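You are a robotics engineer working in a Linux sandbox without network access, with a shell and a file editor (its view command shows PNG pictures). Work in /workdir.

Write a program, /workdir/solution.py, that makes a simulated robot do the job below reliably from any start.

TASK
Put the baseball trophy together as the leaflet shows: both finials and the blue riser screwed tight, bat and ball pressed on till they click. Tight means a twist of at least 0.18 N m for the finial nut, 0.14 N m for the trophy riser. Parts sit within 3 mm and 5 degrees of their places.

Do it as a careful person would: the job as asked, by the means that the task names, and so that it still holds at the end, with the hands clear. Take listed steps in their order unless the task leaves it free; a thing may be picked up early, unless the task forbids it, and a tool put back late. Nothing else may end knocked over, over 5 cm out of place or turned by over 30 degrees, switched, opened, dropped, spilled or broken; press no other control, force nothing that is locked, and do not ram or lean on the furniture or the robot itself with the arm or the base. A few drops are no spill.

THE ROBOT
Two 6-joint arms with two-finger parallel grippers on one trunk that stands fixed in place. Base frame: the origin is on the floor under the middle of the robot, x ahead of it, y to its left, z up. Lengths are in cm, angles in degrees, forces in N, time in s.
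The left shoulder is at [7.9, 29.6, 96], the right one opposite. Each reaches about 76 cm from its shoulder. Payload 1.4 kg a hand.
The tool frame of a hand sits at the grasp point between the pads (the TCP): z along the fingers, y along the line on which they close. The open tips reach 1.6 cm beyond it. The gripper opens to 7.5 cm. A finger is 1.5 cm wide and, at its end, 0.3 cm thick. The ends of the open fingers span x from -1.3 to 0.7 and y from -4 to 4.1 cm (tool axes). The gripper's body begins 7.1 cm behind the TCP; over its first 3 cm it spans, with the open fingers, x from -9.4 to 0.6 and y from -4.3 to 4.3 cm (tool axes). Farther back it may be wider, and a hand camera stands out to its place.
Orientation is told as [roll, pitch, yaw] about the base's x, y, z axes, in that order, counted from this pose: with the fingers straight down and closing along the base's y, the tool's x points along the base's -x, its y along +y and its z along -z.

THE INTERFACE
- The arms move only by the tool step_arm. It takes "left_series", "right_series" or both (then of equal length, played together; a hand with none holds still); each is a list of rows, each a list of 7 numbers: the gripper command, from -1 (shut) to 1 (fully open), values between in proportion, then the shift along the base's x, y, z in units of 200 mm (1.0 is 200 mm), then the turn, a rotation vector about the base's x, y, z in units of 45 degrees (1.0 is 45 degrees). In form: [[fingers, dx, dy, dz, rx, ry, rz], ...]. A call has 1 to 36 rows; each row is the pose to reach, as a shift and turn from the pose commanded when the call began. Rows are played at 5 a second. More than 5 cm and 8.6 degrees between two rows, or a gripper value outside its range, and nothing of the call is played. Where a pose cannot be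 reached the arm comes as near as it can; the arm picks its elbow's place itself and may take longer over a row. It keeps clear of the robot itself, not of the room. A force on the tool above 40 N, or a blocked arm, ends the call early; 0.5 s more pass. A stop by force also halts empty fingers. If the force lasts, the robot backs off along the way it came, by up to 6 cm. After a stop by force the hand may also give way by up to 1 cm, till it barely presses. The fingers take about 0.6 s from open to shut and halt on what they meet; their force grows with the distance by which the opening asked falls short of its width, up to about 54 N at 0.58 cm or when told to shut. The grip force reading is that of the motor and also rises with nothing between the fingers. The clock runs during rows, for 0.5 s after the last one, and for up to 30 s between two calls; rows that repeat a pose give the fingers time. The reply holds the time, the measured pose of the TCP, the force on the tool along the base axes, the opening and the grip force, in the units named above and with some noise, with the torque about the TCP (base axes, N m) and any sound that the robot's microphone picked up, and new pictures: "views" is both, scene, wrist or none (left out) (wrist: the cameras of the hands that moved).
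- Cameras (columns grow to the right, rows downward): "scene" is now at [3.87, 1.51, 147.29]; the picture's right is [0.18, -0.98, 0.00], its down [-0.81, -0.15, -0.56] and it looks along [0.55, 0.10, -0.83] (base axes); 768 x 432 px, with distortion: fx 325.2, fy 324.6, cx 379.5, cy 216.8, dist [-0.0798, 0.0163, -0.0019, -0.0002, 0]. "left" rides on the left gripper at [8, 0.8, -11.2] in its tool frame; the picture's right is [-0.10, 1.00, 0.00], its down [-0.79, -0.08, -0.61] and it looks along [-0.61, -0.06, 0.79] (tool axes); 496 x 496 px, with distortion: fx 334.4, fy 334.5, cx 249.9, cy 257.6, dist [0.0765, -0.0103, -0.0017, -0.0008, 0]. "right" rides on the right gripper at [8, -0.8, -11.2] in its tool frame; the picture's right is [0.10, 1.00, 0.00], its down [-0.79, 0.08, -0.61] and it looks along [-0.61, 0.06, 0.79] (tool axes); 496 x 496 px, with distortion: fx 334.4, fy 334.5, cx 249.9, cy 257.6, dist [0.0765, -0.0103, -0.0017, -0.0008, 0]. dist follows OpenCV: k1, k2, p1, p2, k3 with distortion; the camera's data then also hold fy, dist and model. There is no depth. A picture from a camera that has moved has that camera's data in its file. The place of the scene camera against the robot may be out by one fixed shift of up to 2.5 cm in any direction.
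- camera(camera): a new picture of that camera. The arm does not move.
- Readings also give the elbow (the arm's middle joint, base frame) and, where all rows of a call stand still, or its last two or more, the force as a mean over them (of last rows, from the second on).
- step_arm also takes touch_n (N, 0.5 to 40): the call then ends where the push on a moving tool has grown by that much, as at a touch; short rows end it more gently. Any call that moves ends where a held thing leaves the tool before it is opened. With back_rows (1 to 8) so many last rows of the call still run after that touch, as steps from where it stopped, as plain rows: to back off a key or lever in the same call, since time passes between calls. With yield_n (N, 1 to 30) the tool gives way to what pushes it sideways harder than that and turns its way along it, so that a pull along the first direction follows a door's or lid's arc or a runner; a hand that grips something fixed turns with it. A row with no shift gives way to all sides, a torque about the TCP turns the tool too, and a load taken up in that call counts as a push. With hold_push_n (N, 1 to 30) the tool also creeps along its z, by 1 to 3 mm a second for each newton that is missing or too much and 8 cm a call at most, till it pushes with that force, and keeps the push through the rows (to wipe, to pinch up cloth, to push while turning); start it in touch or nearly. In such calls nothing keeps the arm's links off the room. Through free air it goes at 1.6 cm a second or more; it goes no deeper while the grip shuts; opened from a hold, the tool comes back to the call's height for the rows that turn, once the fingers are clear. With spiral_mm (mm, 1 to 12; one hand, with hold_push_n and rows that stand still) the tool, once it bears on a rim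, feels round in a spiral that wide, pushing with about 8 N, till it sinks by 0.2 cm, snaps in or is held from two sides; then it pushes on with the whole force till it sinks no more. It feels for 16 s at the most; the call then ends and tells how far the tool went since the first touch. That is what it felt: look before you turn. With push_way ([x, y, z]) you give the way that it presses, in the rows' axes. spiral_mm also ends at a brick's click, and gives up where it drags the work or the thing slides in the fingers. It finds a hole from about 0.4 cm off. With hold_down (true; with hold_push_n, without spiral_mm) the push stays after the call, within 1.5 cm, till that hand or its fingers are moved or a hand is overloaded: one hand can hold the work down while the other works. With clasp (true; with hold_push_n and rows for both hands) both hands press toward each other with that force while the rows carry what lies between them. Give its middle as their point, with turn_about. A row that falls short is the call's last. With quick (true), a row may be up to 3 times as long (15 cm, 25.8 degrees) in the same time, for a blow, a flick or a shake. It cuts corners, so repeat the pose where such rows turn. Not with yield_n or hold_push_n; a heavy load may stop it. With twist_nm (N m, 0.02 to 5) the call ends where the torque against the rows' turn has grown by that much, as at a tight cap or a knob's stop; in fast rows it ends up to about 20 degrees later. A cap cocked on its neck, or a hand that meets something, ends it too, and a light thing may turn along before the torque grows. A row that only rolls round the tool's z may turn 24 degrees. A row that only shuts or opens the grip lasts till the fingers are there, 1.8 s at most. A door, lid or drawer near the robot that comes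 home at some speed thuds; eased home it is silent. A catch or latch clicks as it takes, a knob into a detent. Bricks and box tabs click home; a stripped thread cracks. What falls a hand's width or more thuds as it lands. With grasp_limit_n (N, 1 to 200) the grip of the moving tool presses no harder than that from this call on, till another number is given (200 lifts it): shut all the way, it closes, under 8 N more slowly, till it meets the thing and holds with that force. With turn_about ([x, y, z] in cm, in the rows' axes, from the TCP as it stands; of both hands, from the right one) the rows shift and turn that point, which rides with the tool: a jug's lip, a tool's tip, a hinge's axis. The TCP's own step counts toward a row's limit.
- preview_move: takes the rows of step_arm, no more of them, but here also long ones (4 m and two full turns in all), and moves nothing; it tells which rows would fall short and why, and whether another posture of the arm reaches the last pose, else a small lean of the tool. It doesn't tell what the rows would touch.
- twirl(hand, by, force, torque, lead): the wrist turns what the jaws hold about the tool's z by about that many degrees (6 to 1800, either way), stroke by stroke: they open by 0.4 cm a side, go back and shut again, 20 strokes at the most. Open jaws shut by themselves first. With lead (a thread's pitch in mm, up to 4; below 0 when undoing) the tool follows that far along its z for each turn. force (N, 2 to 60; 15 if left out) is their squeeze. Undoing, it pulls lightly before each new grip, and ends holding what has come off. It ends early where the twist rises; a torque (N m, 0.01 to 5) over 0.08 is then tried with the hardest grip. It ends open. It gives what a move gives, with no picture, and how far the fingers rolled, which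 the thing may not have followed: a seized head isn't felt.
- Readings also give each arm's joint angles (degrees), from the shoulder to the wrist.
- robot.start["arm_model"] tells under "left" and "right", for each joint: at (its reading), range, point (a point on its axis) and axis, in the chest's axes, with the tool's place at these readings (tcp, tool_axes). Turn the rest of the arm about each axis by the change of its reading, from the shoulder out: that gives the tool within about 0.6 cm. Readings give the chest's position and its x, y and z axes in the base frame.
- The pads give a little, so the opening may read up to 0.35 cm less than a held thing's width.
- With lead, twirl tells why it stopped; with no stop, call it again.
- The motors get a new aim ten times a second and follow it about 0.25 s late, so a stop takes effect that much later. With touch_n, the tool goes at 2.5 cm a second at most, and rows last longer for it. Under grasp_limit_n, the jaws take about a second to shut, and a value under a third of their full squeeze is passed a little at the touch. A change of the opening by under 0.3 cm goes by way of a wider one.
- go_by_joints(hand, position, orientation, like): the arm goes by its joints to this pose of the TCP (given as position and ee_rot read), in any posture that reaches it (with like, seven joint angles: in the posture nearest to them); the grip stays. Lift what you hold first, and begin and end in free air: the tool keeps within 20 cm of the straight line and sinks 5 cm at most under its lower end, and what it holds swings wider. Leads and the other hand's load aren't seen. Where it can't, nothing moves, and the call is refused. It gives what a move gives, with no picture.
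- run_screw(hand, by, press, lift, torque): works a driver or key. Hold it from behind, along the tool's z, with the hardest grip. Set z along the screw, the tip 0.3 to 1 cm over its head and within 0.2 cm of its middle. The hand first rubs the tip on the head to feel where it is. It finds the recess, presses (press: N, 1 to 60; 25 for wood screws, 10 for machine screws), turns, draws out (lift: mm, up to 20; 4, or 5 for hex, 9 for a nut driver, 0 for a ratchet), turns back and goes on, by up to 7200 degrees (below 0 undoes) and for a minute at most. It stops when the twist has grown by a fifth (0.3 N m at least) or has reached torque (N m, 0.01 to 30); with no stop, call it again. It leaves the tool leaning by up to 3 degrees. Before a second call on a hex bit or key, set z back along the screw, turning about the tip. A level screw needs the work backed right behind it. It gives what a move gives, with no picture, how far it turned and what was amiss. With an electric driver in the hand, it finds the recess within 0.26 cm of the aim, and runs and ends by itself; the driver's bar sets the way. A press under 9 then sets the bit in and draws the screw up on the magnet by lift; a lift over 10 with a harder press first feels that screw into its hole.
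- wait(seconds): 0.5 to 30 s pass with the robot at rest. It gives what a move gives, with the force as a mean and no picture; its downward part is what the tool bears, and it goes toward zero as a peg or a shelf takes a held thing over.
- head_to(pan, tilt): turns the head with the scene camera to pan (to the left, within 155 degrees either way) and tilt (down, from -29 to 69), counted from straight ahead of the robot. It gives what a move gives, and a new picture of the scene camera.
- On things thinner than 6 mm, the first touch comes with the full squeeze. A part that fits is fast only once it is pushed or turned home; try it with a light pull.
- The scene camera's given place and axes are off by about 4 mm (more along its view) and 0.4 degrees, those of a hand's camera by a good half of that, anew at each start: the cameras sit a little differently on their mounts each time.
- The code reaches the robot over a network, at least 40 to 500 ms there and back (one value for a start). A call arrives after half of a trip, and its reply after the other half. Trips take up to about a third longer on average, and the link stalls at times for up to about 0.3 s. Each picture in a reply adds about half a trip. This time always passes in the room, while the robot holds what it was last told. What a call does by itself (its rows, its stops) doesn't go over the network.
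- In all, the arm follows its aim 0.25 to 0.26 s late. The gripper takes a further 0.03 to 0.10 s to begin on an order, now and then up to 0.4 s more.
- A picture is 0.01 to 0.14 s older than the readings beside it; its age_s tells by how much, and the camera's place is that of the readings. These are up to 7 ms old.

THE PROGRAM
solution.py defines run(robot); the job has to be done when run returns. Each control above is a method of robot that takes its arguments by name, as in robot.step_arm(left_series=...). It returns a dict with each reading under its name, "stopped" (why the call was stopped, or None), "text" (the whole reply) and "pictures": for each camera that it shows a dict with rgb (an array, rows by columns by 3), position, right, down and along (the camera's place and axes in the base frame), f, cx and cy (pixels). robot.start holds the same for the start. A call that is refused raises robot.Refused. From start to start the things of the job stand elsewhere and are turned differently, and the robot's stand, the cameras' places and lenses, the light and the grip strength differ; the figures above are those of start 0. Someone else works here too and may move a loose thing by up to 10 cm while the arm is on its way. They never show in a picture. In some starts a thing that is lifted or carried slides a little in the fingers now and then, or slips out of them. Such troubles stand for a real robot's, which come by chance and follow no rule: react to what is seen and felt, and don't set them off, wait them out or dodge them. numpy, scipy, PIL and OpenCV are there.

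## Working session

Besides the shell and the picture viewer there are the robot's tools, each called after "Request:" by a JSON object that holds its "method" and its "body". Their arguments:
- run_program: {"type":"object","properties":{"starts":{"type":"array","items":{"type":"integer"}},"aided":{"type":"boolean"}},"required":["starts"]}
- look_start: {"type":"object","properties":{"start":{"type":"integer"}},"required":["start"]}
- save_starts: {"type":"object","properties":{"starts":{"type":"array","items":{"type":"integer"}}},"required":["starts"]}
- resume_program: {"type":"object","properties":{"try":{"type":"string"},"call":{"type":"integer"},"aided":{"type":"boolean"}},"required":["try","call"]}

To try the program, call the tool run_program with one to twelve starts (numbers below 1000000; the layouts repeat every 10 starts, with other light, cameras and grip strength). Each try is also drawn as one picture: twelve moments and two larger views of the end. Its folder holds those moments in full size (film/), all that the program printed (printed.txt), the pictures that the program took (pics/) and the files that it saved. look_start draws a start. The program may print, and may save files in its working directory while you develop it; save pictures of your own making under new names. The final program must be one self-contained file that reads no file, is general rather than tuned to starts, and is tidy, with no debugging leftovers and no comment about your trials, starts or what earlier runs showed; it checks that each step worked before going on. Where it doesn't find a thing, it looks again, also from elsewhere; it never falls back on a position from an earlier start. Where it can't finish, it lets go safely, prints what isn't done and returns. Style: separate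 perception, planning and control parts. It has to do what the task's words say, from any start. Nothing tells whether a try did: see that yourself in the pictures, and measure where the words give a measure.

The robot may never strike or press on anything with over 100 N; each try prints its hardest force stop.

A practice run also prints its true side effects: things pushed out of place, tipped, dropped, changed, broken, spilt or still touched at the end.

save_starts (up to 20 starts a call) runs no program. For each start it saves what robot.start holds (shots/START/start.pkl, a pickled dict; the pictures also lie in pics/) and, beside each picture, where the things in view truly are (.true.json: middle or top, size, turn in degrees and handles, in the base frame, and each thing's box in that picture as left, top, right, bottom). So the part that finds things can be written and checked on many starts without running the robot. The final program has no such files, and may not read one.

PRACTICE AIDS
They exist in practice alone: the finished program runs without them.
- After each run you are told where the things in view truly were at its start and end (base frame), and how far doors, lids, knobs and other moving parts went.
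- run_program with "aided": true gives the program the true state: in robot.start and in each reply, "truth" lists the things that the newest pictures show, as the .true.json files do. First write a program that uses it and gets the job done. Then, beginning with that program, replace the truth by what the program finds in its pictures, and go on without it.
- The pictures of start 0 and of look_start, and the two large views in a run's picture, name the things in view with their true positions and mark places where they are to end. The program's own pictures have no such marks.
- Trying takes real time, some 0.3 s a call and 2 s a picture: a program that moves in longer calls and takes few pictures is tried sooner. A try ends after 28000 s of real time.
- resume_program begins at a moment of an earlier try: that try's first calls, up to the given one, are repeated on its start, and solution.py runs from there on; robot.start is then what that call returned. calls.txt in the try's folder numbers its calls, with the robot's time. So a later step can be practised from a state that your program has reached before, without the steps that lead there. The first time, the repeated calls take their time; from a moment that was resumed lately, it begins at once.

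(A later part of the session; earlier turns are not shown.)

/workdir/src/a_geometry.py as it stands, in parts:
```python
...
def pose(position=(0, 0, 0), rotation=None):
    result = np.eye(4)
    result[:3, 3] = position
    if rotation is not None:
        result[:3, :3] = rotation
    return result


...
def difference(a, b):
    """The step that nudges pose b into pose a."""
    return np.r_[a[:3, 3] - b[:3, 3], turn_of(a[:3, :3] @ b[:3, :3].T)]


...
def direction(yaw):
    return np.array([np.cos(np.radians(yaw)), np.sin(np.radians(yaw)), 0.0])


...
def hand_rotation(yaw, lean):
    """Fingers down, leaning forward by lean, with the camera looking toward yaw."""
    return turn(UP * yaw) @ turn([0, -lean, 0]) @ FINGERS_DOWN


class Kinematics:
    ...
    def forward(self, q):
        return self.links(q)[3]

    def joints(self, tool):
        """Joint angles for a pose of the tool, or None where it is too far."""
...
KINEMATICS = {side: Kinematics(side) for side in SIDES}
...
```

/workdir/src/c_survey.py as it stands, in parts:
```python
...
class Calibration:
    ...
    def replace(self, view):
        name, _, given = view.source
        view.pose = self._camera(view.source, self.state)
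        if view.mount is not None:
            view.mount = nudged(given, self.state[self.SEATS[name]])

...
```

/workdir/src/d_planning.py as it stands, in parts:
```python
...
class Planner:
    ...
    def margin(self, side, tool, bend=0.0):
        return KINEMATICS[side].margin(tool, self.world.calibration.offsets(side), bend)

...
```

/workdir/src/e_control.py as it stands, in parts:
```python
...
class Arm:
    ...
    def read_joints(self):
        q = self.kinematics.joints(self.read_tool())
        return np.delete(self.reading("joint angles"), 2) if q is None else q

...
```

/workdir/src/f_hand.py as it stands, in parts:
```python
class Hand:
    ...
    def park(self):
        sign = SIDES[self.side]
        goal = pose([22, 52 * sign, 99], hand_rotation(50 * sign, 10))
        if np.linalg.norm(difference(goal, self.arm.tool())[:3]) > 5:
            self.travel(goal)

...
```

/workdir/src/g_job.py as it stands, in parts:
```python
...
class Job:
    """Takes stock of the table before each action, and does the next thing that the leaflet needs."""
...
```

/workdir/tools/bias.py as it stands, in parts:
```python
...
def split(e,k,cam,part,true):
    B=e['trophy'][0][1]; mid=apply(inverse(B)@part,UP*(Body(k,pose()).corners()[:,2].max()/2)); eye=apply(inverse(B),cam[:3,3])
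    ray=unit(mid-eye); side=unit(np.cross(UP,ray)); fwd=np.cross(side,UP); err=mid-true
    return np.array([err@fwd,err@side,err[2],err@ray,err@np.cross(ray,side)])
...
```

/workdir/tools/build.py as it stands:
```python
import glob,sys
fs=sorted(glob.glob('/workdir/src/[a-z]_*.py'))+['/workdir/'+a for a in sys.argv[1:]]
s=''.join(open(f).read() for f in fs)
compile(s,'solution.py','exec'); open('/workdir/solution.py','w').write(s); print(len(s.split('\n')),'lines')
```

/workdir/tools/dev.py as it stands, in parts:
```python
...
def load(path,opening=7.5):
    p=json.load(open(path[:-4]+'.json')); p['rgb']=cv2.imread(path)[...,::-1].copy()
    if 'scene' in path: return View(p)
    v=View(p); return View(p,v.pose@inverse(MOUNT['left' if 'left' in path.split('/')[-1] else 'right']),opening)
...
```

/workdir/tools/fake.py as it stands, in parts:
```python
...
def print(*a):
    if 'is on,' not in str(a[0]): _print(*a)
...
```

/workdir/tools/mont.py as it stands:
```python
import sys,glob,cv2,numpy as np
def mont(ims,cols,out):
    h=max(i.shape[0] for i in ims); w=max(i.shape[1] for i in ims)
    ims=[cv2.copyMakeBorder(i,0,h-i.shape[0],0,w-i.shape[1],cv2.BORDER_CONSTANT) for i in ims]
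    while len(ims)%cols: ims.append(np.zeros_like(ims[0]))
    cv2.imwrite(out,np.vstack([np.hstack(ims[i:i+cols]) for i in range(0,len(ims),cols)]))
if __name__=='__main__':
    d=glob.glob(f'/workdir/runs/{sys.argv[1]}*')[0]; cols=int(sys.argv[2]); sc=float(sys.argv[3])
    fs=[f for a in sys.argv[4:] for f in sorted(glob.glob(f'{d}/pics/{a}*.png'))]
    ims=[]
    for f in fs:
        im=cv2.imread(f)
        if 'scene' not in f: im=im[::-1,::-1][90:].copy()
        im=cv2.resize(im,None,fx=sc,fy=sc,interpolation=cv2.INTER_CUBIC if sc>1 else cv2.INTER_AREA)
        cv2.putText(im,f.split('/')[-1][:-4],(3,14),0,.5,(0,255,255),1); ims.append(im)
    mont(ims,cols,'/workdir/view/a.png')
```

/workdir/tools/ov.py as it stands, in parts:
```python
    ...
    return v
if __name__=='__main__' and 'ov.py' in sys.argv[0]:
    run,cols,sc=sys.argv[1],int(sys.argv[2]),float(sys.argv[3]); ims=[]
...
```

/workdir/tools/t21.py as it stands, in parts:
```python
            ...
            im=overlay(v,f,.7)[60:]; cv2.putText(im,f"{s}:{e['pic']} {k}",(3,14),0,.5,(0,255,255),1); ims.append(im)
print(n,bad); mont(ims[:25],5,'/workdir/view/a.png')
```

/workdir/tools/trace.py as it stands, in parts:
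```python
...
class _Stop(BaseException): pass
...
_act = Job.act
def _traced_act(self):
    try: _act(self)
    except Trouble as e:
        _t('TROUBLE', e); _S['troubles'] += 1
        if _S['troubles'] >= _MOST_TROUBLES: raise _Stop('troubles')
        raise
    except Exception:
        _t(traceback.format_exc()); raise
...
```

View /workdir/runs/027_start65/film.png

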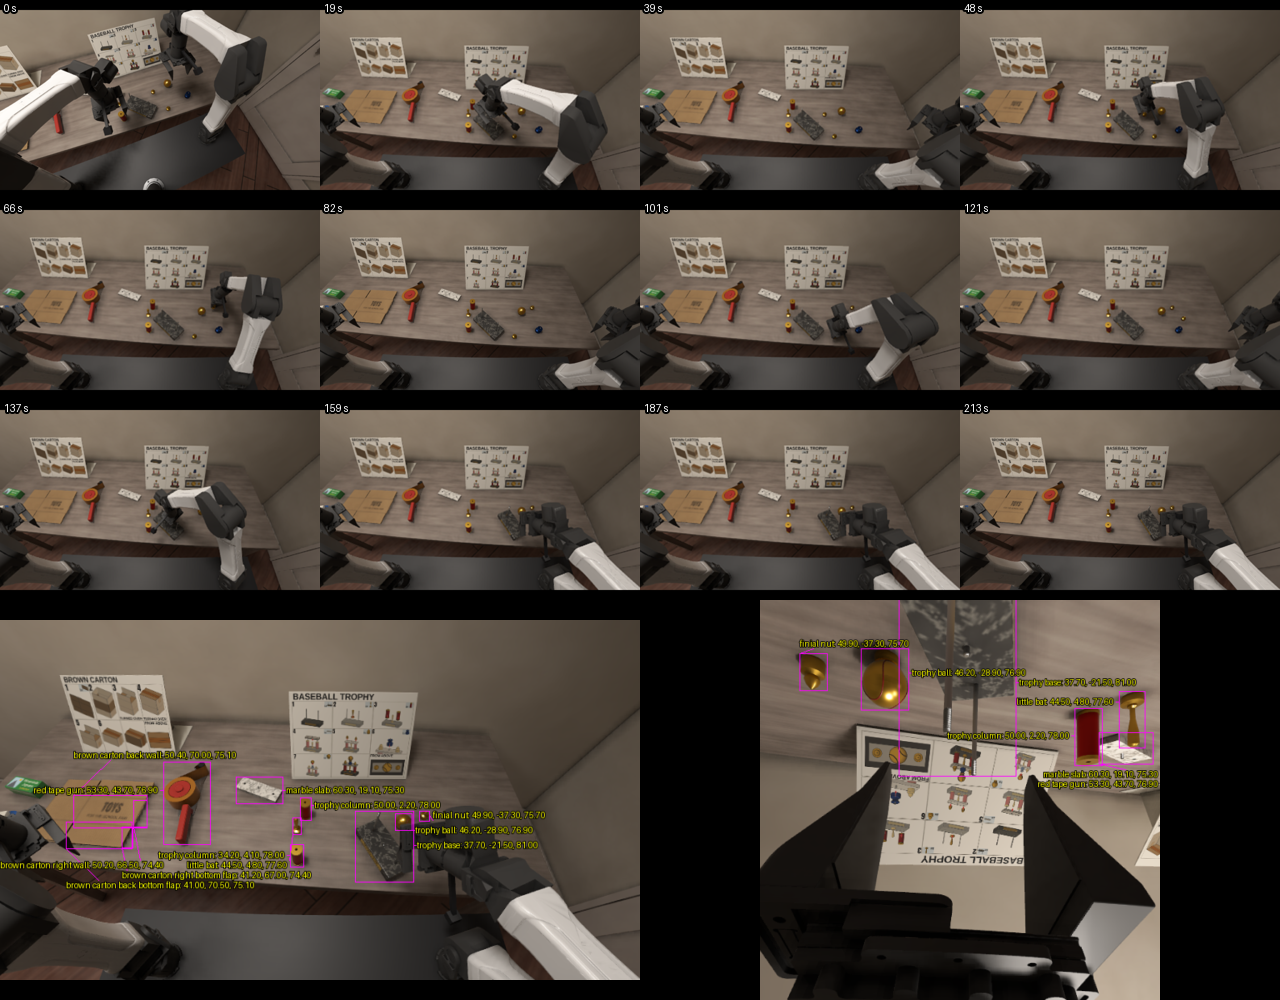

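```bash
cd /workdir && python3 - <<'E'
s=open('tools/trace.py').read()
if '_UNTIL' not in s:
    s=s.replace("def _traced_act(self):\n","_UNTIL = 99\ndef _traced_act(self):\n    if self.done >= _UNTIL: raise _Stop('far enough')\n")
    open('tools/trace.py','w').write(s)
open('tools/until4.py','w').write("\n_UNTIL, _MOST_TROUBLES = 4, 4\n")
E
python3 tools/build.py tools/trace.py tools/until4.py; cat runs/027_start64/calls.txt | head -3
```

```text
2485 lines
1 5.4 s step_arm
2 10.8 s step_arm
3 12.0 s head_to
```

Request:
{"method": "run_program", "body": {"starts": [61,64,65], "aided": true}}

```text
start 61: the program ran to its end; ended at 287 s after 112 calls; force stops 0; side effects: none; picture: runs/028_start61/film.png
truly, at the start (base frame, cm): trophy base middle [39.2, -11.9, 81.0], turned -135.0 degrees; trophy column middle [46.2, 0.4, 78.0], turned 140.0 degrees; trophy column middle [47.2, 18.9, 78.0], turned 130.0 degrees; marble slab middle [60.0, 13.9, 75.3], turned 43.0 degrees; little bat middle [32.4, 4.5, 77.6], turned -156.0 degrees; finial nut middle [49.4, -16.1, 75.7], turned 46.0 degrees; finial nut middle [55.8, -22.5, 75.7], turned -157.0 degrees; trophy riser middle [40.8, 8.8, 76.2], turned -168.0 degrees; trophy ball middle [61.1, -32.6, 76.9], turned 73.0 degrees; brown carton right bottom flap middle [44.7, 63.5, 74.4], turned to -0.0 degrees (shut 90.0, open 0.0); red tape gun middle [56.8, 40.1, 76.9], turned 7.0 degrees; brown carton back bottom flap middle [44.5, 67.0, 75.1], turned to 0.0 degrees (shut 90.0, open 0.0); brown carton right wall middle [53.7, 62.9, 74.4], turned to 2.0 degrees (shut 90.0, open 0.0); brown carton back wall middle [53.9, 66.5, 75.1], turned to 178.0 degrees (shut 90.0, open 0.0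)
truly, at the end (base frame, cm): trophy base middle [41.4, -26.6, 81.0], turned -156.0 degrees; trophy column middle [46.7, -24.2, 81.2], turned 89.0 degrees; trophy column middle [47.2, 18.9, 78.0], turned 130.0 degrees; marble slab middle [60.0, 13.9, 75.3], turned 43.0 degrees; little bat middle [41.4, -26.6, 80.8], turned 167.0 degrees; finial nut middle [51.0, -37.0, 75.7], turned 5.0 degrees; finial nut middle [55.8, -22.5, 75.7], turned -157.0 degrees; trophy riser middle [40.8, 8.8, 76.2], turned -168.0 degrees; trophy ball middle [61.1, -32.6, 76.9], turned 73.0 degrees; red tape gun middle [56.8, 40.1, 76.9], turned 7.0 degrees; brown carton right bottom flap middle [44.7, 63.5, 74.4], turned to -0.0 degrees (shut 90.0, open 0.0); brown carton back bottom flap middle [44.5, 67.0, 75.1], turned to 0.0 degrees (shut 90.0, open 0.0); leaflet middle [80.0, -7.1, 87.3], turned -88.0 degrees; brown carton right wall middle [53.7, 62.9, 74.4], turned to 2.0 degrees (shut 90.0, open 0.0); brown carton back wall middle [53.9, 66.5, 75.1], turned to 178.0 degrees (shut 90.0, open 0.0); brown carton front bottom flap middle [45.4, 82.0, 74.2], turned to 0.0 degrees (shut 90.0, open 0.0)
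truly, parts that move: brown carton right bottom flap turns from 90 (shut) to 0 (open) degrees: -0 at the start, -0 to -0 on the way, -0 at the end; brown carton back bottom flap turns from 90 (shut) to 0 (open) degrees: 0 at the start, 0 to 0 on the way, 0 at the end; brown carton right wall turns from 90 (shut) to 0 (open) degrees: 2 at the start, 2 to 2 on the way, 2 at the end; brown carton back wall turns from 90 (shut) to 0 (open) degrees: 178 at the start, 178 to 178 on the way, 178 at the end; brown carton front bottom flap turns from 90 (shut) to 0 (open) degrees: 0 at the start, 0 to 0 on the way, 0 at the end
the trophy is not where it was
the bat is on, 0.00 cm from home by the camera
the column is on, 0.04 cm from home by the camera
the right hand cannot reach there
the right hand cannot reach there
harness stop: troubles

start 64: the program ran to its end; ended at 482 s after 213 calls; force stops 0; side effects: none; picture: runs/028_start64/film.png
truly, at the start (base frame, cm): trophy base middle [53.7, -1.7, 81.0], turned -135.0 degrees; trophy column middle [50.0, 13.7, 78.0], turned -172.0 degrees; trophy column middle [57.1, 14.7, 78.0], turned 78.0 degrees; marble slab middle [74.6, 1.8, 75.3], turned -7.0 degrees; little bat middle [42.3, 13.9, 77.6], turned -167.0 degrees; finial nut middle [37.1, 6.1, 75.7], turned 67.0 degrees; finial nut middle [32.2, -0.8, 75.7], turned -121.0 degrees; trophy riser middle [41.3, -32.9, 76.2], turned -83.0 degrees; trophy ball middle [41.2, -24.6, 76.9], turned 138.0 degrees; leaflet middle [70.8, -24.5, 87.3], turned -138.0 degrees
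truly, at the end (base frame, cm): trophy base middle [35.4, -13.7, 81.0], turned -134.0 degrees; trophy column middle [39.4, -9.6, 81.2], turned 159.0 degrees; trophy column middle [31.3, -17.9, 81.2], turned 61.0 degrees; marble slab middle [35.3, -13.8, 86.5], turned -134.0 degrees; little bat middle [35.4, -13.7, 80.8], turned 179.0 degrees; finial nut middle [37.1, 6.1, 75.7], turned 67.0 degrees; finial nut middle [32.2, -0.8, 75.7], turned -121.0 degrees; trophy riser middle [41.3, -32.9, 76.2], turned -83.0 degrees; trophy ball middle [41.2, -24.6, 76.9], turned 138.0 degrees; leaflet middle [70.8, -24.5, 87.3], turned -138.0 degrees
the bat is on, 0.00 cm from home by the camera
the column is on, 0.02 cm from home by the camera
the column is on, 0.02 cm from home by the camera
the slab is on, 0.00 cm from home by the camera
harness stop: far enough

start 65: the program ran to its end; ended at 485 s after 200 calls; force stops 0; side effects: none; picture: runs/028_start65/film.png
truly, at the start (base frame, cm): trophy base middle [37.2, -7.6, 81.0], turned -136.0 degrees; trophy column middle [34.2, 4.1, 78.0], turned -110.0 degrees; trophy column middle [50.0, 2.2, 78.0], turned -32.0 degrees; marble slab middle [60.3, 19.1, 75.3], turned 67.0 degrees; little bat middle [44.5, 4.8, 77.6], turned 21.0 degrees; finial nut middle [44.8, -18.3, 75.7], turned 73.0 degrees; finial nut middle [30.3, -22.6, 75.7], turned 17.0 degrees; trophy riser middle [34.0, -37.7, 76.2], turned 45.0 degrees; trophy ball middle [46.2, -28.9, 76.9], turned -175.0 degrees
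truly, at the end (base frame, cm): trophy base middle [37.3, -21.5, 81.0], turned -150.0 degrees; trophy column middle [42.3, -18.6, 81.2], turned -170.0 degrees; trophy column middle [32.2, -24.4, 81.2], turned -78.0 degrees; marble slab middle [37.2, -21.5, 86.5], turned 30.0 degrees; little bat middle [37.3, -21.5, 80.8], turned 51.0 degrees; finial nut middle [45.8, -39.2, 75.7], turned 33.0 degrees; finial nut middle [39.6, -45.2, 75.7], turned -23.0 degrees; trophy riser middle [34.0, -37.7, 76.2], turned 45.0 degrees; trophy ball middle [46.2, -28.9, 76.9], turned -175.0 degrees; brown carton right bottom flap middle [41.2, 67.0, 74.4], turned to -0.0 degrees (shut 90.0, open 0.0); brown carton back bottom flap middle [41.0, 70.5, 75.1], turned to 0.0 degrees (shut 90.0, open 0.0); leaflet middle [75.3, -13.1, 87.3], turned -89.0 degrees; brown carton right wall middle [50.2, 66.5, 74.4], turned to 2.0 degrees (shut 90.0, open 0.0); red tape gun middle [53.3, 43.7, 76.9], turned 7.0 degrees; brown carton back wall middle [50.4, 70.0, 75.1], turned to 178.0 degrees (shut 90.0, open 0.0)
truly, parts that move: brown carton right bottom flap turns from 90 (shut) to 0 (open) degrees: -0 at the start, -0 to -0 on the way, -0 at the end; brown carton back bottom flap turns from 90 (shut) to 0 (open) degrees: 0 at the start, 0 to 0 on the way, 0 at the end; brown carton right wall turns from 90 (shut) to 0 (open) degrees: 2 at the start, 2 to 2 on the way, 2 at the end; brown carton back wall turns from 90 (shut) to 0 (open) degrees: 178 at the start, 178 to 178 on the way, 178 at the end
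the right arm was held up on its way
the bat is on, 0.08 cm from home by the camera
the column is on, 0.04 cm from home by the camera
the column is on, 0.07 cm from home by the camera
the slab is on, 0.00 cm from home by the camera
harness stop: far enough
```

```bash
cd /workdir; tail -32 runs/028_start61/trace.txt | cut -c1-250; echo; grep -n -B12 -A12 "held up" runs/028_start65/trace.txt | cut -c1-300
```

```text
  83  205.0    sight [0.79] base e[1.98 0.91] table 74.40 off [-0.1  -0.36  0.53  5.23  1.68 -1.63]
  83  205.0   miss [-0.13 -0.04 11.28] 0.3 true [-0.02 -0.05 11.1 ] tilt 0
  85  208.6    grip [ 1.38 -0.22  6.16] axis [-0.26  0.   -0.97] moved [ 0.02  0.05 -0.  ] 0.1 [0.77]
  85  208.6    sight [0.8] base e[1.97 0.9 ] table 74.41 off [-0.11 -0.4   0.5   5.24  1.69 -1.63]
  85  208.6   miss [-0.01  0.01 11.25] 0.1 true [ 0.11 -0.   11.1 ] tilt 1
  85  208.6   lined up
  87  211.8    grip [ 1.37 -0.24  6.16] axis [-0.26  0.   -0.97] moved [-0.01 -0.02 -0.  ] 0.0 [0.77]
  87  211.8    sight [0.81] base e[1.96 0.92] table 74.42 off [-0.1  -0.42  0.49  5.25  1.7  -1.6 ]
  87  211.8   miss [0.03 0.05 9.77] 0.1 true [ 0.11 -0.    9.6 ] tilt 1
  87  211.8   entered
  87  211.8   miss [0.03 0.05 9.77] 0.1 true [ 0.11 -0.    9.6 ] tilt 1
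  89  216.2    grip [ 1.35 -0.24  6.16] axis [-0.26  0.   -0.97] moved [-0.02  0.01  0.01] 0.1 [0.84]
  89  216.2    sight [0.74, 0.74, 0.74, 0.74, 0.17, 0.3, 0.74, 0.74, 0.74, 0.19, 0.35, 0.42] base e[1.97 0.96] table 74.46 off [-0.07 -0.43  0.4   5.31  1.7  -1.6 ]
  89  216.2   miss [0.02 0.04 2.95] 0.2 true [ 0.11 -0.    2.9 ] tilt 1
  91  220.7    grip [ 1.34 -0.25  6.16] axis [-0.26  0.   -0.97] moved [-0.01 -0.02 -0.  ] 0.0 [0.83]
  91  220.7    sight [0.79] base e[1.94 0.98] table 74.47 off [-0.05 -0.41  0.37  5.22  1.83 -1.64]
  91  220.7   miss [-0.05  0.05  0.09] 0.2 true [0.02 0.04 0.  ] tilt 1
  95  226.1    sight [0.76] base e[1.93 0.97] table 74.47 off [-0.07 -0.32  0.44  5.22  1.89 -1.59]
  95  226.1    gap 0.04 [0.79, 0.79] true 0.0 tilt 0
  97  232.7   stock table 74.47 base [ 39.47 -27.57] 24 e[1.93 0.97] [0.8, 0.78, 0.79, 0.78, 0.78, 0.78, 0.9, 0.9] sla[58. 13.]e[2.27 0.9 ] bal[ 59. -34.]e[2.11 0.95] fin[ 54. -23.]e[2.18 0.93] col[45. 18.]e[2.17 0.96] fin[ 49. -38.]e[2.06 0.87] ris[
  97  232.7 TAKE right column [45.03 17.94] lean 32 ease 3.6 spread 6.2
 100  243.7    locate column [46.21 19.21 75.61] e[ 0.99 -0.31] [0.83]
 100  243.7 TROUBLE the right hand cannot reach there
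 103  254.4   stock table 74.47 base [ 39.47 -27.57] 24 e[1.93 0.97] [0.78, 0.78, 0.78, 0.78, 0.78, 0.78, 0.9, 0.9] sla[58. 13.]e[2.27 0.9 ] bal[ 59. -34.]e[2.1  0.94] fin[ 54. -23.]e[2.17 0.91] col[45. 18.]e[2.17 0.96] fin[ 49. -38.]e[2.06 0.87] ris
 103  254.4 TAKE right column [45.03 17.94] lean 32 ease 2.6 spread 6.2
 106  265.2    locate column [46.23 19.24 75.63] e[ 0.97 -0.34] [0.85]
 106  265.2 TROUBLE the right hand cannot reach there
 109  275.6   stock table 74.47 base [ 39.47 -27.57] 24 e[1.93 0.97] [0.79, 0.78, 0.8, 0.78, 0.79, 0.78, 0.9, 0.9] sla[58. 13.]e[2.27 0.9 ] bal[ 59. -34.]e[2.13 0.95] fin[ 54. -23.]e[2.17 0.91] col[45. 18.]e[2.17 0.96] fin[ 49. -38.]e[2.05 0.89] ris[
 109  275.6 TAKE right column [45.03 17.94] lean 32 ease 1.6 spread 6.2
 112  287.0    locate column [46.08 19.13 75.57] e[ 1.12 -0.23] [0.84]
 112  287.0 TROUBLE the right hand cannot reach there
 112  287.0 END done 2 real 333 cpu 19

27-  44  118.5   stock table 73.84 base [37.75 -7.66] 44 e[-0.55  0.06] [0.87, 0.87, 0.96, 0.96] sla[61. 20.]e[-0.75 -0.4 ] col[50.  3.]e[-0.41 -0.52] bal[ 46. -28.]e[-0.23 -0.8 ] bat[45.  5.]e[-0.82 -0.41] fin[ 46. -39.]e[-0.31 -0.54] fin[ 40. -45.]e[-0.21 -0.64] col[35.  5.]e[-0.7  -0.41] ris[ 35.
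28-  44  118.5 SLIDE base by [ -0.25 -14.84   0.  ]
29-  44  118.5 TAKE right base [37.75 -7.66] lean 16 ease 3.5 spread 2.6
30-  46  127.6    sight [0.82] base e[-0.43  0.16] table 73.71 off [-0.24 -0.17  0.24 -0.79  1.81 -1.08]
31-  48  131.1    sight [0.8] base e[-0.44  0.17] table 73.73 off [-0.21 -0.11  0.21 -0.79  1.98 -1.04]
32-  50  135.9    settled [ 0.03 -0.12  0.18  0.   -0.03  0.02]
33-  51  137.7   taken width 0.52 grip [1.13 0.   4.92] axis [-0.28 -0.01 -0.96]
34-  56  148.5   slid to [ 37.64 -22.38  73.73]
35-  56  148.5 CALIBRATE right
36-  57  152.7    !  right hand out of reach, approached as far as the arm can: row 17 (row 17: the arm would meet the robot's body; short by 0.8 cm and 7.0 degrees) F [1.8, 0.8, 2.5] M [-0.03, 0.1, -0.07]
37-  59  155.2    !  right hand out of reach, approached as far as the arm can: row 2 (row 2: the arm would meet the robot's body; short by 1.1 cm and 5.0 degrees) F [1.9, 1.2, 2.4] M [-0.02, 0.08, -0.11]
38-  61  157.6    !  right hand out of reach, approached as far as the arm can: row 2 (row 2: the arm would meet the robot's body; short by 1.0 cm and 5.0 degrees) F [1.1, 1.7, 2.5] M [0.03, 0.1, -0.04]
39:  62  158.9 TROUBLE the right arm was held up on its way
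40-  64  165.1   stock table 73.73 base [ 37.62 -20.91] 29 e[-0.32 -0.59] [0.6, 0.81, 0.83, 0.96, 0.96] sla[61. 19.]e[-0.72 -0.39] col[50.  3.]e[-0.41 -0.5 ] bal[ 47. -28.]e[-0.45 -0.46] bat[45.  5.]e[-0.59 -0.67] fin[ 46. -39.]e[-0.25 -0.54] fin[ 40. -45.]e[-0.18 -0.62] col[35.  5.]e[-0.63 -0.64] r
41-  64  165.1 TAKE right bat [45.09  5.47] lean 24 ease 4.4 spread 4.4
42-  66  174.8    locate bat [45.19  4.31 73.99] e[-0.69  0.49] [0.82]
43-  69  179.7    locate bat [45.    4.51 73.93] e[-0.5   0.29] [0.84]
44-  70  182.2    settled [-0.04 -0.19 -0.25 -0.35  0.45  0.42]
45-  71  183.9   taken width 1.21 grip [1.94 0.   5.7 ] axis [-0.4  -0.01 -0.91]
46-  73  186.5    grip [1.97 0.18 5.7 ] axis [-0.41 -0.   -0.91] moved [0.03 0.18 0.01] 0.6 [0.84]
47-  73  186.5 MOUNT bat
48-  75  193.4    grip [1.92 0.21 5.68] axis [-0.4  -0.01 -0.91] moved [-0.06  0.03 -0.03] 0.6 [0.84]
49-  75  193.4    sight [0.22, 0.28, 0.28, 0.58, 0.56, 0.56, 0.53, 0.48, 0.58, 0.52, 0.47, 0.35] base e[-0.33 -0.11] table 73.64 off [-0.11  0.03  0.14 -0.67  1.52 -0.75]
50-  75  193.4   miss [0.44 0.99 3.66] 2.5 true [0.61 1.26 3.49] tilt 0
51-  77  197.7    grip [1.93 0.21 5.64] axis [-0.4  -0.01 -0.92] moved [ 0.01  0.01 -0.03] 0.2 [0.59]
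```

```bash
cd /workdir && grep -h "out of reach" runs/02[2-8]*/trace.txt | sed -E 's/.*\(row [0-9]+: ([^;]*);.*/\1/' | sort | uniq -c; grep -c "out of reach" runs/02[2-8]*/trace.txt | grep -v ":0"; cat tools/dev.py | head -30; python3 - <<'E'
exec(open('/workdir/tools/dev.py').read())
L=pickle.load(open('/workdir/runs/028_start65/log.pkl','rb'))
for n,c,k,r in L['calls']:
    if 55<=n<=64:
        print(n,c,len(k.get('right_series',[])),r['right_position'],r['right_ee_rot'],r['right_joint angles'],r['right_elbow'])
        if n==57: print(r['text'][:900])
E
```

```text
      1 joint 4 at its end (1 is at the shoulder)
     18 the arm can't take that pose from this posture
      2 the arm is stretched
      7 the arm would meet the robot's body
runs/023_start32/trace.txt:1
runs/023_start34/trace.txt:1
runs/023_start36/trace.txt:3
runs/023_start37/trace.txt:2
runs/023_start39/trace.txt:3
runs/024_start41/trace.txt:2
runs/024_start44/trace.txt:1
runs/024_start47/trace.txt:1
runs/024_start49/trace.txt:1
runs/025_start51/trace.txt:1
runs/025_start54/trace.txt:2
runs/025_start58/trace.txt:1
runs/025_start59/trace.txt:1
runs/026_start46/trace.txt:2
runs/026_start48/trace.txt:1
runs/028_start64/trace.txt:2
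runs/028_start65/trace.txt:3
import glob,json,sys,pickle,time
sys.path.insert(0,'/workdir/tools')
from mont import mont
for _f in sorted(glob.glob('/workdir/src/[a-g]_*.py')): exec(compile(open(_f).read(),_f,'exec'))
np.set_printoptions(precision=2,suppress=True,linewidth=200)
MOUNT={s:pose([8,.8*g,-11.2],Rotation.from_matrix(np.array([[-.097*g,.995,0],[-.787,-.077*g,-.612],[-.609,-.06*g,.791]]).T).as_matrix()) for s,g in SIDES.items()}
KIND={'trophy base':'base','trophy column':'column','marble slab':'slab','little bat':'bat','finial nut':'finial','trophy riser':'riser','trophy ball':'ball'}
def load(path,opening=7.5):
    p=json.load(open(path[:-4]+'.json')); p['rgb']=cv2.imread(path)[...,::-1].copy()
    if 'scene' in path: return View(p)
    v=View(p); return View(p,v.pose@inverse(MOUNT['left' if 'left' in path.split('/')[-1] else 'right']),opening)
def pic(run,name,opening=7.5): return load(glob.glob(f'/workdir/runs/{run}*/pics/{name}*.png')[0],opening)
def true_bodies(start):
    seen={}
    for s in (start%10,start%10+10):
        for c in ['scene','left','right']:
            for th in json.load(open(f'/workdir/shots/{s}/pics/000_{c}.true.json'))['things']:
                if th['name'] in KIND: seen[(th['name'],tuple(th['centre']))]=th
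    return [Body(KIND[t['name']],flat_pose([*t['centre'][:2],74],t['yaw'])) for k,t in sorted(seen.items())]
def overlay(view,bodies,sc=2,box=None,gamma=.7,screens=(),dots=True):
    im=(255*(view.rgb[...,::-1]/255)**gamma).astype(np.uint8)
    hulls=hand_hulls(view.tool(),view.opening) if view.mount is not None else []
    S=[seen_edges(view,b,[*bodies,*hulls,*screens]) for b in bodies]
    if box=='auto':
        P=np.vstack([s['pixel'] for s in S]); lo=np.maximum(P.min(0)-8,0).astype(int); hi=(P.max(0)+8).astype(int); box=(*lo,*(hi-lo))
    x0,y0,w,h=box or (0,0,*view.size)
    im=cv2.resize(im[y0:y0+h,x0:x0+w],None,fx=sc,fy=sc,interpolation=cv2.INTER_CUBIC)
    for s in S:
        for p,o in zip(s['pixel'],s['outline']):
            q=((p-[x0,y0]+.5)*sc-.5).round().astype(int)
55 step_arm 2 [37.4, -21.03, 78.83] [3.1, -13.3, -46.8] [14.5, 22.9, 0.0, 123.2, 24.7, 100.1, 60.2] [18.19, -27.21, 120.51]
56 step_arm 6 [37.38, -20.9, 83.88] [3.3, -13.3, -46.7] [14.6, 15.9, 0.0, 119.0, 35.8, 100.0, 60.2] [14.92, -27.79, 121.18]
57 step_arm 22 [27.85, -23.76, 93.27] [7.7, -39.9, 3.4] [13.6, -39.2, 0.0, 147.7, 31.0, 88.9, 7.8] [-8.14, -33.56, 116.49]
clock: 152.7
left_position: [21.71, 51.79, 98.8]
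left_ee_rot: [1.1, -9.9, 50.1]
left_force: [1.0, 0.2, 0.5]
left_moment: [-0.03, 0.04, 0.05]
left_grip_width: 7.5
left_gripper_force: 0.1
left_joint angles: [-53.3, -0.4, 0.0, 102.2, 68.2, 90.5, -3.2]
left_elbow: [7.17, 31.5, 122.1]
right_position: [27.85, -23.76, 93.27]
right_ee_rot: [7.7, -39.9, 3.4]
right_force: [1.8, 0.8, 2.5]
right_moment: [-0.03, 0.1, -0.07]
right_grip_width: 7.51
right_gripper_force: 0.1
right_joint angles: [13.6, -39.2, 0.0, 147.7, 31.0, 88.9, 7.8]
right_elbow: [-8.14, -33.56, 116.49]
right hand out of reach, approached as far as the arm can: row 17 (row 17: the arm would meet the robot's body; short by 0.8 cm and 7.0 degrees)
right joints allow a turn about the tool's z of: [120.0, -140.0]
chest position: [0.0, 0.02, 96.01]
chest axes: [[1.0, 0.0, 0.0], [0.0, 1.0, 0.0], [0.0, 0.0, 1.0]]
head pan, tilt: [0.0, 55.0]
58 step_arm 3 [27.87, -23.76, 93.27] [7.6, -40.0, 3.6] [13.6, -39.2, 0.0, 147.8, 30.9, 88.9, 7.7] [-8.14, -33.56, 116.49]
59 step_arm 9 [27.86, -23.76, 93.26] [7.6, -40.0, 3.6] [13.6, -39.2, 0.0, 147.8, 30.9, 88.9, 7.7] [-8.14, -33.56, 116.49]
60 step_arm 3 [27.86, -23.76, 93.24] [7.6, -40.0, 3.6] [13.6, -39.3, 0.0, 147.8, 30.9, 88.9, 7.7] [-8.14, -33.56, 116.49]
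61 step_arm 9 [27.85, -23.76, 93.23] [7.6, -39.9, 3.6] [13.6, -39.3, 0.0, 147.8, 30.9, 88.9, 7.7] [-8.14, -33.56, 116.49]
62 step_arm 3 [27.84, -23.76, 93.22] [7.6, -39.9, 3.6] [13.6, -39.3, 0.0, 147.9, 30.9, 88.9, 7.7] [-8.14, -33.56, 116.49]
63 step_arm 21 [22.75, -51.43, 99.48] [2.0, -11.5, -50.9] [-53.2, -0.9, 0.0, 101.3, 68.2, 87.5, -2.2] [6.96, -31.39, 122.51]
64 head_to 0 [22.73, -51.46, 99.54] [2.0, -11.5, -50.9] [-53.2, -0.9, 0.0, 101.1, 68.4, 87.5, -2.3] [6.96, -31.39, 122.51]
```

```bash
cd /workdir && python3 - <<'E'
exec(open('/workdir/tools/dev.py').read())
import re
allq=[]
for f in sorted(glob.glob('/workdir/runs/02[3-8]*/log.pkl')):
    L=pickle.load(open(f,'rb'))
    for n,c,k,r in L['calls']:
        if c!='step_arm': continue
        side='left' if 'left_series' in k else 'right'
        q=np.delete(r[side+'_joint angles'],2)
        if 'out of reach' in r['text']:
            l=[x for x in r['text'].splitlines() if 'out of reach' in x][0]
            print(f[14:25],n,side,len(k[side+'_series']),q,np.array(r[side+'_position']),l.split('can: ')[1][:130])
        else: allq.append(q)
allq=np.array(allq); print(len(allq)); print(allq.min(0),allq.max(0)); print(np.percentile(allq,[.1,1,99,99.9],axis=0))
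print(allq[np.argsort(allq[:,1])[:12]])
E
```

```text
023_start32 252 left 27 [  2.5  55.2  19.   84.7  79.4 -22.2] [56.37 26.41 99.52] row 15 (row 15: joint 4 at its end (1 is at the shoulder); short by 1.0 cm and 1.0 degrees)
023_start34 168 left 36 [ 27.6  68.9  14.5  50.1 100.2   6.7] [64.38  2.29 94.71] row 30 (row 30: the arm is stretched; short by 1.2 cm and 0.0 degrees)
023_start36 120 left 24 [-12.6  67.3  18.6  79.9  90.4  -1.8] [56.69 41.6  89.57] row 7 (row 7: the arm can't take that pose from this posture; short by 1.3 cm and 1.0 degrees)
023_start36 220 left 1 [   6.6   28.4   91.4   61.2   90.8 -103.2] [45.67 29.94 88.28] row 1 (row 1: the arm can't take that pose from this posture; short by 0.0 cm and 3.0 degrees)
023_start36 229 left 1 [   7.2   27.8   92.7   60.    91.4 -103.2] [45.56 29.71 88.18] row 1 (row 1: the arm can't take that pose from this posture; short by 0.0 cm and 3.0 degrees)
023_start37 235 left 22 [-8.5 65.  20.1 79.9 88.2  0.1] [57.28 37.12 90.87] row 7 (row 7: the arm can't take that pose from this posture; short by 1.1 cm and 0.0 degrees)
023_start37 290 left 1 [  12.    29.2   89.7   62.2   87.6 -106.1] [45.82 25.17 88.23] row 1 (row 1: the arm can't take that pose from this posture; short by 0.0 cm and 3.0 degrees)
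023_start39 150 left 25 [-8.6 64.7 19.4 73.8 91.3  8.2] [60.04 37.93 91.87] row 8 (row 8: the arm can't take that pose from this posture; short by 1.1 cm and 0.0 degrees)
023_start39 195 left 1 [   7.5   28.8   90.5   65.    87.2 -104.2] [44.39 28.42 88.15] row 1 (row 1: the arm can't take that pose from this posture; short by 0.0 cm and 3.0 degrees)
023_start39 297 right 17 [ 62.1  67.1  17.6  68.9 111.9  31.7] [36.42 18.81 91.61] row 13 (row 13: the arm can't take that pose from this posture; short by 0.8 cm and 3.0 degrees)
024_start41 198 left 29 [52.5 57.5 17.7 80.3 92.3  1.2] [ 38.38 -11.19  98.58] row 24 (row 24: the arm can't take that pose from this posture; short by 1.2 cm and 1.0 degrees)
024_start41 202 left 32 [52.5 61.4 16.2 79.8 92.3  1.3] [ 38.75 -11.67  95.85] row 4 (row 4: the arm can't take that pose from this posture; short by 0.9 cm and 0.0 degrees)
024_start44 202 right 25 [ 24.2  61.5  22.4  76.6  79.3 -34.7] [54.61 -7.42 93.2 ] row 8 (row 8: the arm can't take that pose from this posture; short by 0.8 cm and 0.0 degrees)
024_start47 501 right 26 [ 2.  58.4 18.1 71.2 90.7  3.8] [ 62.   -28.    98.67] row 17 (row 17: the arm can't take that pose from this posture; short by 1.0 cm and 0.0 degrees)
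024_start49 164 left 27 [ -3.6  64.7  18.5  69.3 102.1  24.3] [62.83 35.29 92.96] row 8 (row 8: the arm can't take that pose from this posture; short by 1.1 cm and 0.0 degrees)
025_start51 173 left 29 [ 15.2  71.5  16.6  71.7  79.5 -28.3] [59.84 14.41 87.24] row 5 (row 5: the arm can't take that pose from this posture; short by 1.9 cm and 1.0 degrees)
025_start54 69 right 36 [46.3 59.4 16.3 69.8 93.5  0.9] [46.01 10.51 99.07] row 8 (row 8: the arm can't take that pose from this posture; short by 1.1 cm and 0.0 degrees)
025_start54 104 left 27 [18.6 62.3 19.1 76.9 91.3 -2.1] [56.89 13.47 93.94] row 21 (row 21: the arm can't take that pose from this posture; short by 1.8 cm and 1.0 degrees)
025_start58 284 right 29 [52.5 59.7 17.8 83.  88.8  0. ] [36.99 10.88 96.34] row 27 (row 27: the arm can't take that pose from this posture; short by 1.0 cm and 0.0 degrees)
025_start59 180 left 25 [-8.6 64.9 20.5 70.4 88.7  1.8] [61.14 37.87 91.44] row 7 (row 7: the arm can't take that pose from this posture; short by 0.6 cm and 2.0 degrees)
026_start46 138 left 15 [ 59.1  43.7 138.6 -76.3 130.4   8.6] [37.25 -2.23 80.51] row 5 (row 5: the arm would meet the robot's body; short by 1.0 cm and 4.0 degrees)
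026_start46 139 left 3 [ 59.1  43.7 138.7 -76.9 130.6   8.5] [37.31 -2.27 80.7 ] row 1 (row 1: the arm would meet the robot's body; short by 0.3 cm and 0.0 degrees)
026_start48 109 left 29 [ 26.5  -5.2 164.4 -25.5  98.6   9.9] [32.02 18.96 81.78] row 28 (row 28: the arm would meet the robot's body; short by 2.0 cm and 0.0 degrees)
028_start64 179 right 36 [35.1 66.2 21.5 44.5 94.3  0.9] [60.02  6.51 94.26] row 8 (row 8: the arm is stretched; short by 1.1 cm and 0.0 degrees)
028_start64 182 right 13 [-38.1 -17.2 160.8  -9.5  73.7 -16. ] [ 29.89 -44.29  85.52] row 11 (row 11: the arm would meet the robot's body; short by 1.4 cm and 0.0 degrees)
028_start65 57 right 22 [ 13.6 -39.2 147.7  31.   88.9   7.8] [ 27.85 -23.76  93.27] row 17 (row 17: the arm would meet the robot's body; short by 0.8 cm and 7.0 degrees)
028_start65 59 right 9 [ 13.6 -39.2 147.8  30.9  88.9   7.7] [ 27.86 -23.76  93.26] row 2 (row 2: the arm would meet the robot's body; short by 1.1 cm and 5.0 degrees)
028_start65 61 right 9 [ 13.6 -39.3 147.8  30.9  88.9   7.7] [ 27.85 -23.76  93.23] row 2 (row 2: the arm would meet the robot's body; short by 1.0 cm and 5.0 degrees)
15160
[ -57.   -39.3   14.3  -76.9   34.3 -115.3] [ 70.3  78.3 167.6  84.7 159.2 110.1]
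[[ -55.68  -31.5    19.63  -50.85   37.56 -107.6 ]
 [ -53.9    -7.02   40.2   -22.     63.6  -105.1 ]
 [  54.98   69.2   140.9    75.74  117.94  106.9 ]
 [  65.     74.25  162.2    82.15  141.88  107.9 ]]
[[ 13.6 -39.3 147.9  30.9  88.9   7.7]
 [ 13.6 -39.3 147.8  30.9  88.9   7.7]
 [ 13.6 -39.2 147.8  30.9  88.9   7.7]
 [  3.  -38.5 161.5   8.5  88.    2. ]
 [  3.  -38.5 161.5   8.8  88.    2. ]
 [  3.1 -38.  161.5   8.1  88.    2.1]
 [  3.2 -38.  161.5   8.4  88.    2.1]
 [  2.9 -37.7 161.4   8.1  88.6   2.3]
 [  2.9 -37.7 161.4   7.7  88.5   2.2]
 [ 27.  -35.7 162.1  11.8  88.2   1.3]
 [ 27.  -35.7 162.1  12.1  88.2   1.3]
 [ 26.5 -34.  161.3  10.7  87.6   0.2]]
```

```bash
cd /workdir && cat > tools/probe.py <<'E'


# ---- probe of the arm's own limits with preview_move
import pickle, time
def run(robot):
    job = Job(robot); t0 = time.time()
    for hand in job.hands.values(): hand.park()
    out = []
    rng = np.random.default_rng(int(abs(robot.start['left_position'][0]) * 100))
    for k in range(700):
        if time.time() - t0 > 500: break
        side = 'right' if k % 2 else 'left'; arm = job.hands[side].arm; K = arm.kinematics
        cmd = K.forward(arm.read_joints() + arm.lead)
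        z, lean, bearing = rng.uniform(76, 106), rng.choice([-35, 0, 10, 20, 30, 40, 49]), -K.sign * rng.uniform(-55, 72)
        off = rng.choice([0, 0, 35, -35, 70, -70, 110, -110]) if lean in (0, 10, 20) else rng.choice([0, 0, 20, -20, 40, -40, 70, -70])
        R = hand_rotation(bearing + off, lean)
        poses = [pose(np.r_[(K.root + direction(bearing) * r)[:2], z], R) for r in np.arange(44, 9, -1.0)]
        poses = [p for p in poses if K.margin(p) > 0]
        if len(poses) < 3 or np.abs(np.diff([K.joints(p) for p in poses], axis=0)).max() > 25: continue
        steps = [difference(p, cmd) for p in poses]
        rows = [[1.0, *map(float, s[:3] / 20), *map(float, s[3:] / 45)] for s in steps]
        try: text = robot.preview_move(**{side + '_series': rows})['text']
        except robot.Refused as e: text = 'REFUSED ' + str(e)
        out.append((side, poses, text))
    pickle.dump(out, open('probe.pkl', 'wb'))
    print(len(out)); print(out[0][2]); print(out[1][2])
E
python3 tools/build.py tools/probe.py
```

```text
2402 lines
```

Request:
{"method": "run_program", "body": {"starts": [41,42], "aided": true}}

```text
start 41: the program ran to its end; ended at 68 s after 654 calls; force stops 0; side effects: none; picture: runs/029_start41/film.png
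truly, at the start (base frame, cm): trophy base middle [39.2, -11.9, 81.0], turned -135.0 degrees; trophy column middle [46.2, 0.4, 78.0], turned 140.0 degrees; trophy column middle [47.2, 18.9, 78.0], turned 130.0 degrees; marble slab middle [60.0, 13.9, 75.3], turned 43.0 degrees; little bat middle [32.4, 4.5, 77.6], turned -156.0 degrees; finial nut middle [49.4, -16.1, 75.7], turned 46.0 degrees; finial nut middle [55.8, -22.5, 75.7], turned -157.0 degrees; trophy riser middle [40.8, 8.8, 76.2], turned -168.0 degrees; trophy ball middle [61.1, -32.6, 76.9], turned 73.0 degrees; brown carton right bottom flap middle [44.7, 63.5, 74.4], turned to -0.0 degrees (shut 90.0, open 0.0); red tape gun middle [56.8, 40.1, 76.9], turned 7.0 degrees; brown carton back bottom flap middle [44.5, 67.0, 75.1], turned to 0.0 degrees (shut 90.0, open 0.0); brown carton right wall middle [53.7, 62.9, 74.4], turned to 2.0 degrees (shut 90.0, open 0.0); brown carton back wall middle [53.9, 66.5, 75.1], turned to 178.0 degrees (shut 90.0, open 0.0)
truly, at the end (base frame, cm): trophy base middle [39.2, -11.9, 81.0], turned -135.0 degrees; trophy column middle [46.2, 0.4, 78.0], turned 140.0 degrees; trophy column middle [47.2, 18.9, 78.0], turned 130.0 degrees; marble slab middle [60.0, 13.9, 75.3], turned 43.0 degrees; little bat middle [32.4, 4.5, 77.6], turned -156.0 degrees; finial nut middle [49.4, -16.1, 75.7], turned 46.0 degrees; finial nut middle [55.8, -22.5, 75.7], turned -157.0 degrees; trophy riser middle [40.8, 8.8, 76.2], turned -168.0 degrees; trophy ball middle [61.1, -32.6, 76.9], turned 73.0 degrees; brown carton right bottom flap middle [44.7, 63.5, 74.4], turned to -0.0 degrees (shut 90.0, open 0.0); brown carton back bottom flap middle [44.5, 67.0, 75.1], turned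 to 0.0 degrees (shut 90.0, open 0.0); brown carton right wall middle [53.7, 62.9, 74.4], turned to 2.0 degrees (shut 90.0, open 0.0); brown carton back wall middle [53.9, 66.5, 75.1], turned to 178.0 degrees (shut 90.0, open 0.0); brown carton front bottom flap middle [45.4, 82.0, 74.2], turned to 0.0 degrees (shut 90.0, open 0.0)
truly, parts that move: brown carton right bottom flap turns from 90 (shut) to 0 (open) degrees: -0 at the start, -0 to -0 on the way, -0 at the end; brown carton back bottom flap turns from 90 (shut) to 0 (open) degrees: 0 at the start, 0 to 0 on the way, 0 at the end; brown carton right wall turns from 90 (shut) to 0 (open) degrees: 2 at the start, 2 to 2 on the way, 2 at the end; brown carton back wall turns from 90 (shut) to 0 (open) degrees: 178 at the start, 178 to 178 on the way, 178 at the end; brown carton front bottom flap turns from 90 (shut) to 0 (open) degrees: 0 at the start, 0 to 0 on the way, 0 at the end
652
left hand would fall short: row 29, 30, 31, 32, 33, 34, 35 (row 29: the arm would meet the robot's body; short by 0.5 cm and 0.0 degrees; no clear posture reaches the last pose from here)
right hand would fall short: row 24, 25, 26, 27, 28, 29, 30, 31, 32, 33, 34, 35 (row 24: the arm would meet the robot's body; short by 0.4 cm and 0.0 degrees; no clear posture reaches the last pose from here)

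start 42: the program ran to its end; ended at 58 s after 654 calls; force stops 0; side effects: none; picture: runs/029_start42/film.png
truly, at the start (base frame, cm): trophy base middle [46.8, 16.6, 81.0], turned 131.0 degrees; trophy column middle [52.5, -5.7, 78.0], turned 10.0 degrees; trophy column middle [44.6, 38.5, 78.0], turned -49.0 degrees; marble slab middle [61.8, 25.1, 75.3], turned -147.0 degrees; little bat middle [47.6, 32.1, 77.6], turned 96.0 degrees; finial nut middle [63.0, -12.3, 75.7], turned -106.0 degrees; finial nut middle [47.2, 0.1, 75.7], turned -60.0 degrees; trophy riser middle [39.5, -16.0, 76.2], turned -20.0 degrees; trophy ball middle [51.1, -16.3, 76.9], turned -98.0 degrees
truly, at the end (base frame, cm): trophy base middle [46.8, 16.6, 81.0], turned 131.0 degrees; trophy column middle [52.5, -5.7, 78.0], turned 10.0 degrees; trophy column middle [44.6, 38.5, 78.0], turned -49.0 degrees; marble slab middle [61.8, 25.1, 75.3], turned -147.0 degrees; little bat middle [47.6, 32.1, 77.6], turned 96.0 degrees; finial nut middle [63.0, -12.3, 75.7], turned -106.0 degrees; finial nut middle [47.2, 0.1, 75.7], turned -60.0 degrees; trophy riser middle [39.5, -16.0, 76.2], turned -20.0 degrees; trophy ball middle [51.1, -16.3, 76.9], turned -98.0 degrees
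652
left hand would fall short: row 24, 25, 26, 27, 28, 29, 30, 31, 32, 33, 34, 35 (row 24: the arm would meet the robot's body; short by 0.8 cm and 0.0 degrees; no clear posture reaches the last pose from here)
right hand would fall short: row 29, 30, 31, 32, 33, 34, 35 (row 29: the arm would meet the robot's body; short by 0.7 cm and 0.0 degrees; no clear posture reaches the last pose from here)
```

```bash
cd /workdir && cat > tools/t22.py <<'E'
exec(open('/workdir/tools/dev.py').read())
import re,collections
D=[x for f in sorted(glob.glob('/workdir/runs/029_start*/probe.pkl')) for x in pickle.load(open(f,'rb'))]
ok,bad,why=[],[],collections.Counter()
for side,poses,text in D:
    K=KINEMATICS[side]; m=re.search(r'fall short: row ([\d, ]+) \(row \d+: ([^;]*);',text)
    if m is None:
        why[text[:50]]+=1
        if 'fall short' not in text and 'REFUSED' not in text: ok+=[(side,p) for p in poses]
        continue
    first=int(m[1].split(',')[0]); why[m[2],first==1]+=1
    if first>1:
        ok+=[(side,p) for p in poses[:first-1]]; bad.append((side,poses[first-1],m[2]))
if __name__=='__main__':
    print(why,len(ok),len(bad))
    Q=np.array([KINEMATICS[s].joints(p) for s,p in ok]); B=np.array([KINEMATICS[s].joints(p) for s,p,w in bad]); W=np.array(['body' in w for s,p,w in bad])
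    im=np.full((1000,1500,3),255,np.uint8)
    def plot(k,i,j,lo,hi):
        ox,oy=(k%3)*500,(k//3)*500
        def px(A): return ((A[:,[i,j]]-lo)/(np.array(hi)-lo)*[460,-460]+[ox+30,oy+470]).astype(int)
        for p in px(Q)[::3]: cv2.circle(im,tuple(map(int,p)),1,(180,220,180),-1)
        for p,w in zip(px(B),W): cv2.circle(im,tuple(map(int,p)),2,(0,0,255) if w else (255,0,0),-1)
        cv2.putText(im,f'x q{i} {lo[0]}..{hi[0]}  y q{j} {lo[1]}..{hi[1]}',(ox+30,oy+492),0,.55,(0,0,0),1); cv2.rectangle(im,(ox+30,oy+10),(ox+490,oy+470),(0,0,0),1)
    plot(0,1,2,[-80,60],[60,180]); plot(1,3,2,[-90,60],[90,180]); plot(2,0,1,[-90,-80],[90,60]); plot(3,1,3,[-80,-90],[60,90]); plot(4,0,2,[-90,60],[90,180]); plot(5,4,5,[0,-120],[180,120])
    cv2.imwrite('/workdir/view/a.png',im)
E
python3 tools/t22.py
```

```text
Counter({("the arm would meet the robot's body", False): 836, 'every row is in reach': 382, ("the arm would meet the robot's body", True): 35, ('joint 6 at its end (1 is at the shoulder)', True): 24, ('joint 4 at its end (1 is at the shoulder)', False): 12, ('joint 4 at its end (1 is at the shoulder)', True): 12, ('joint 4, 6 at its end (1 is at the shoulder)', True): 3}) 32246 848
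```

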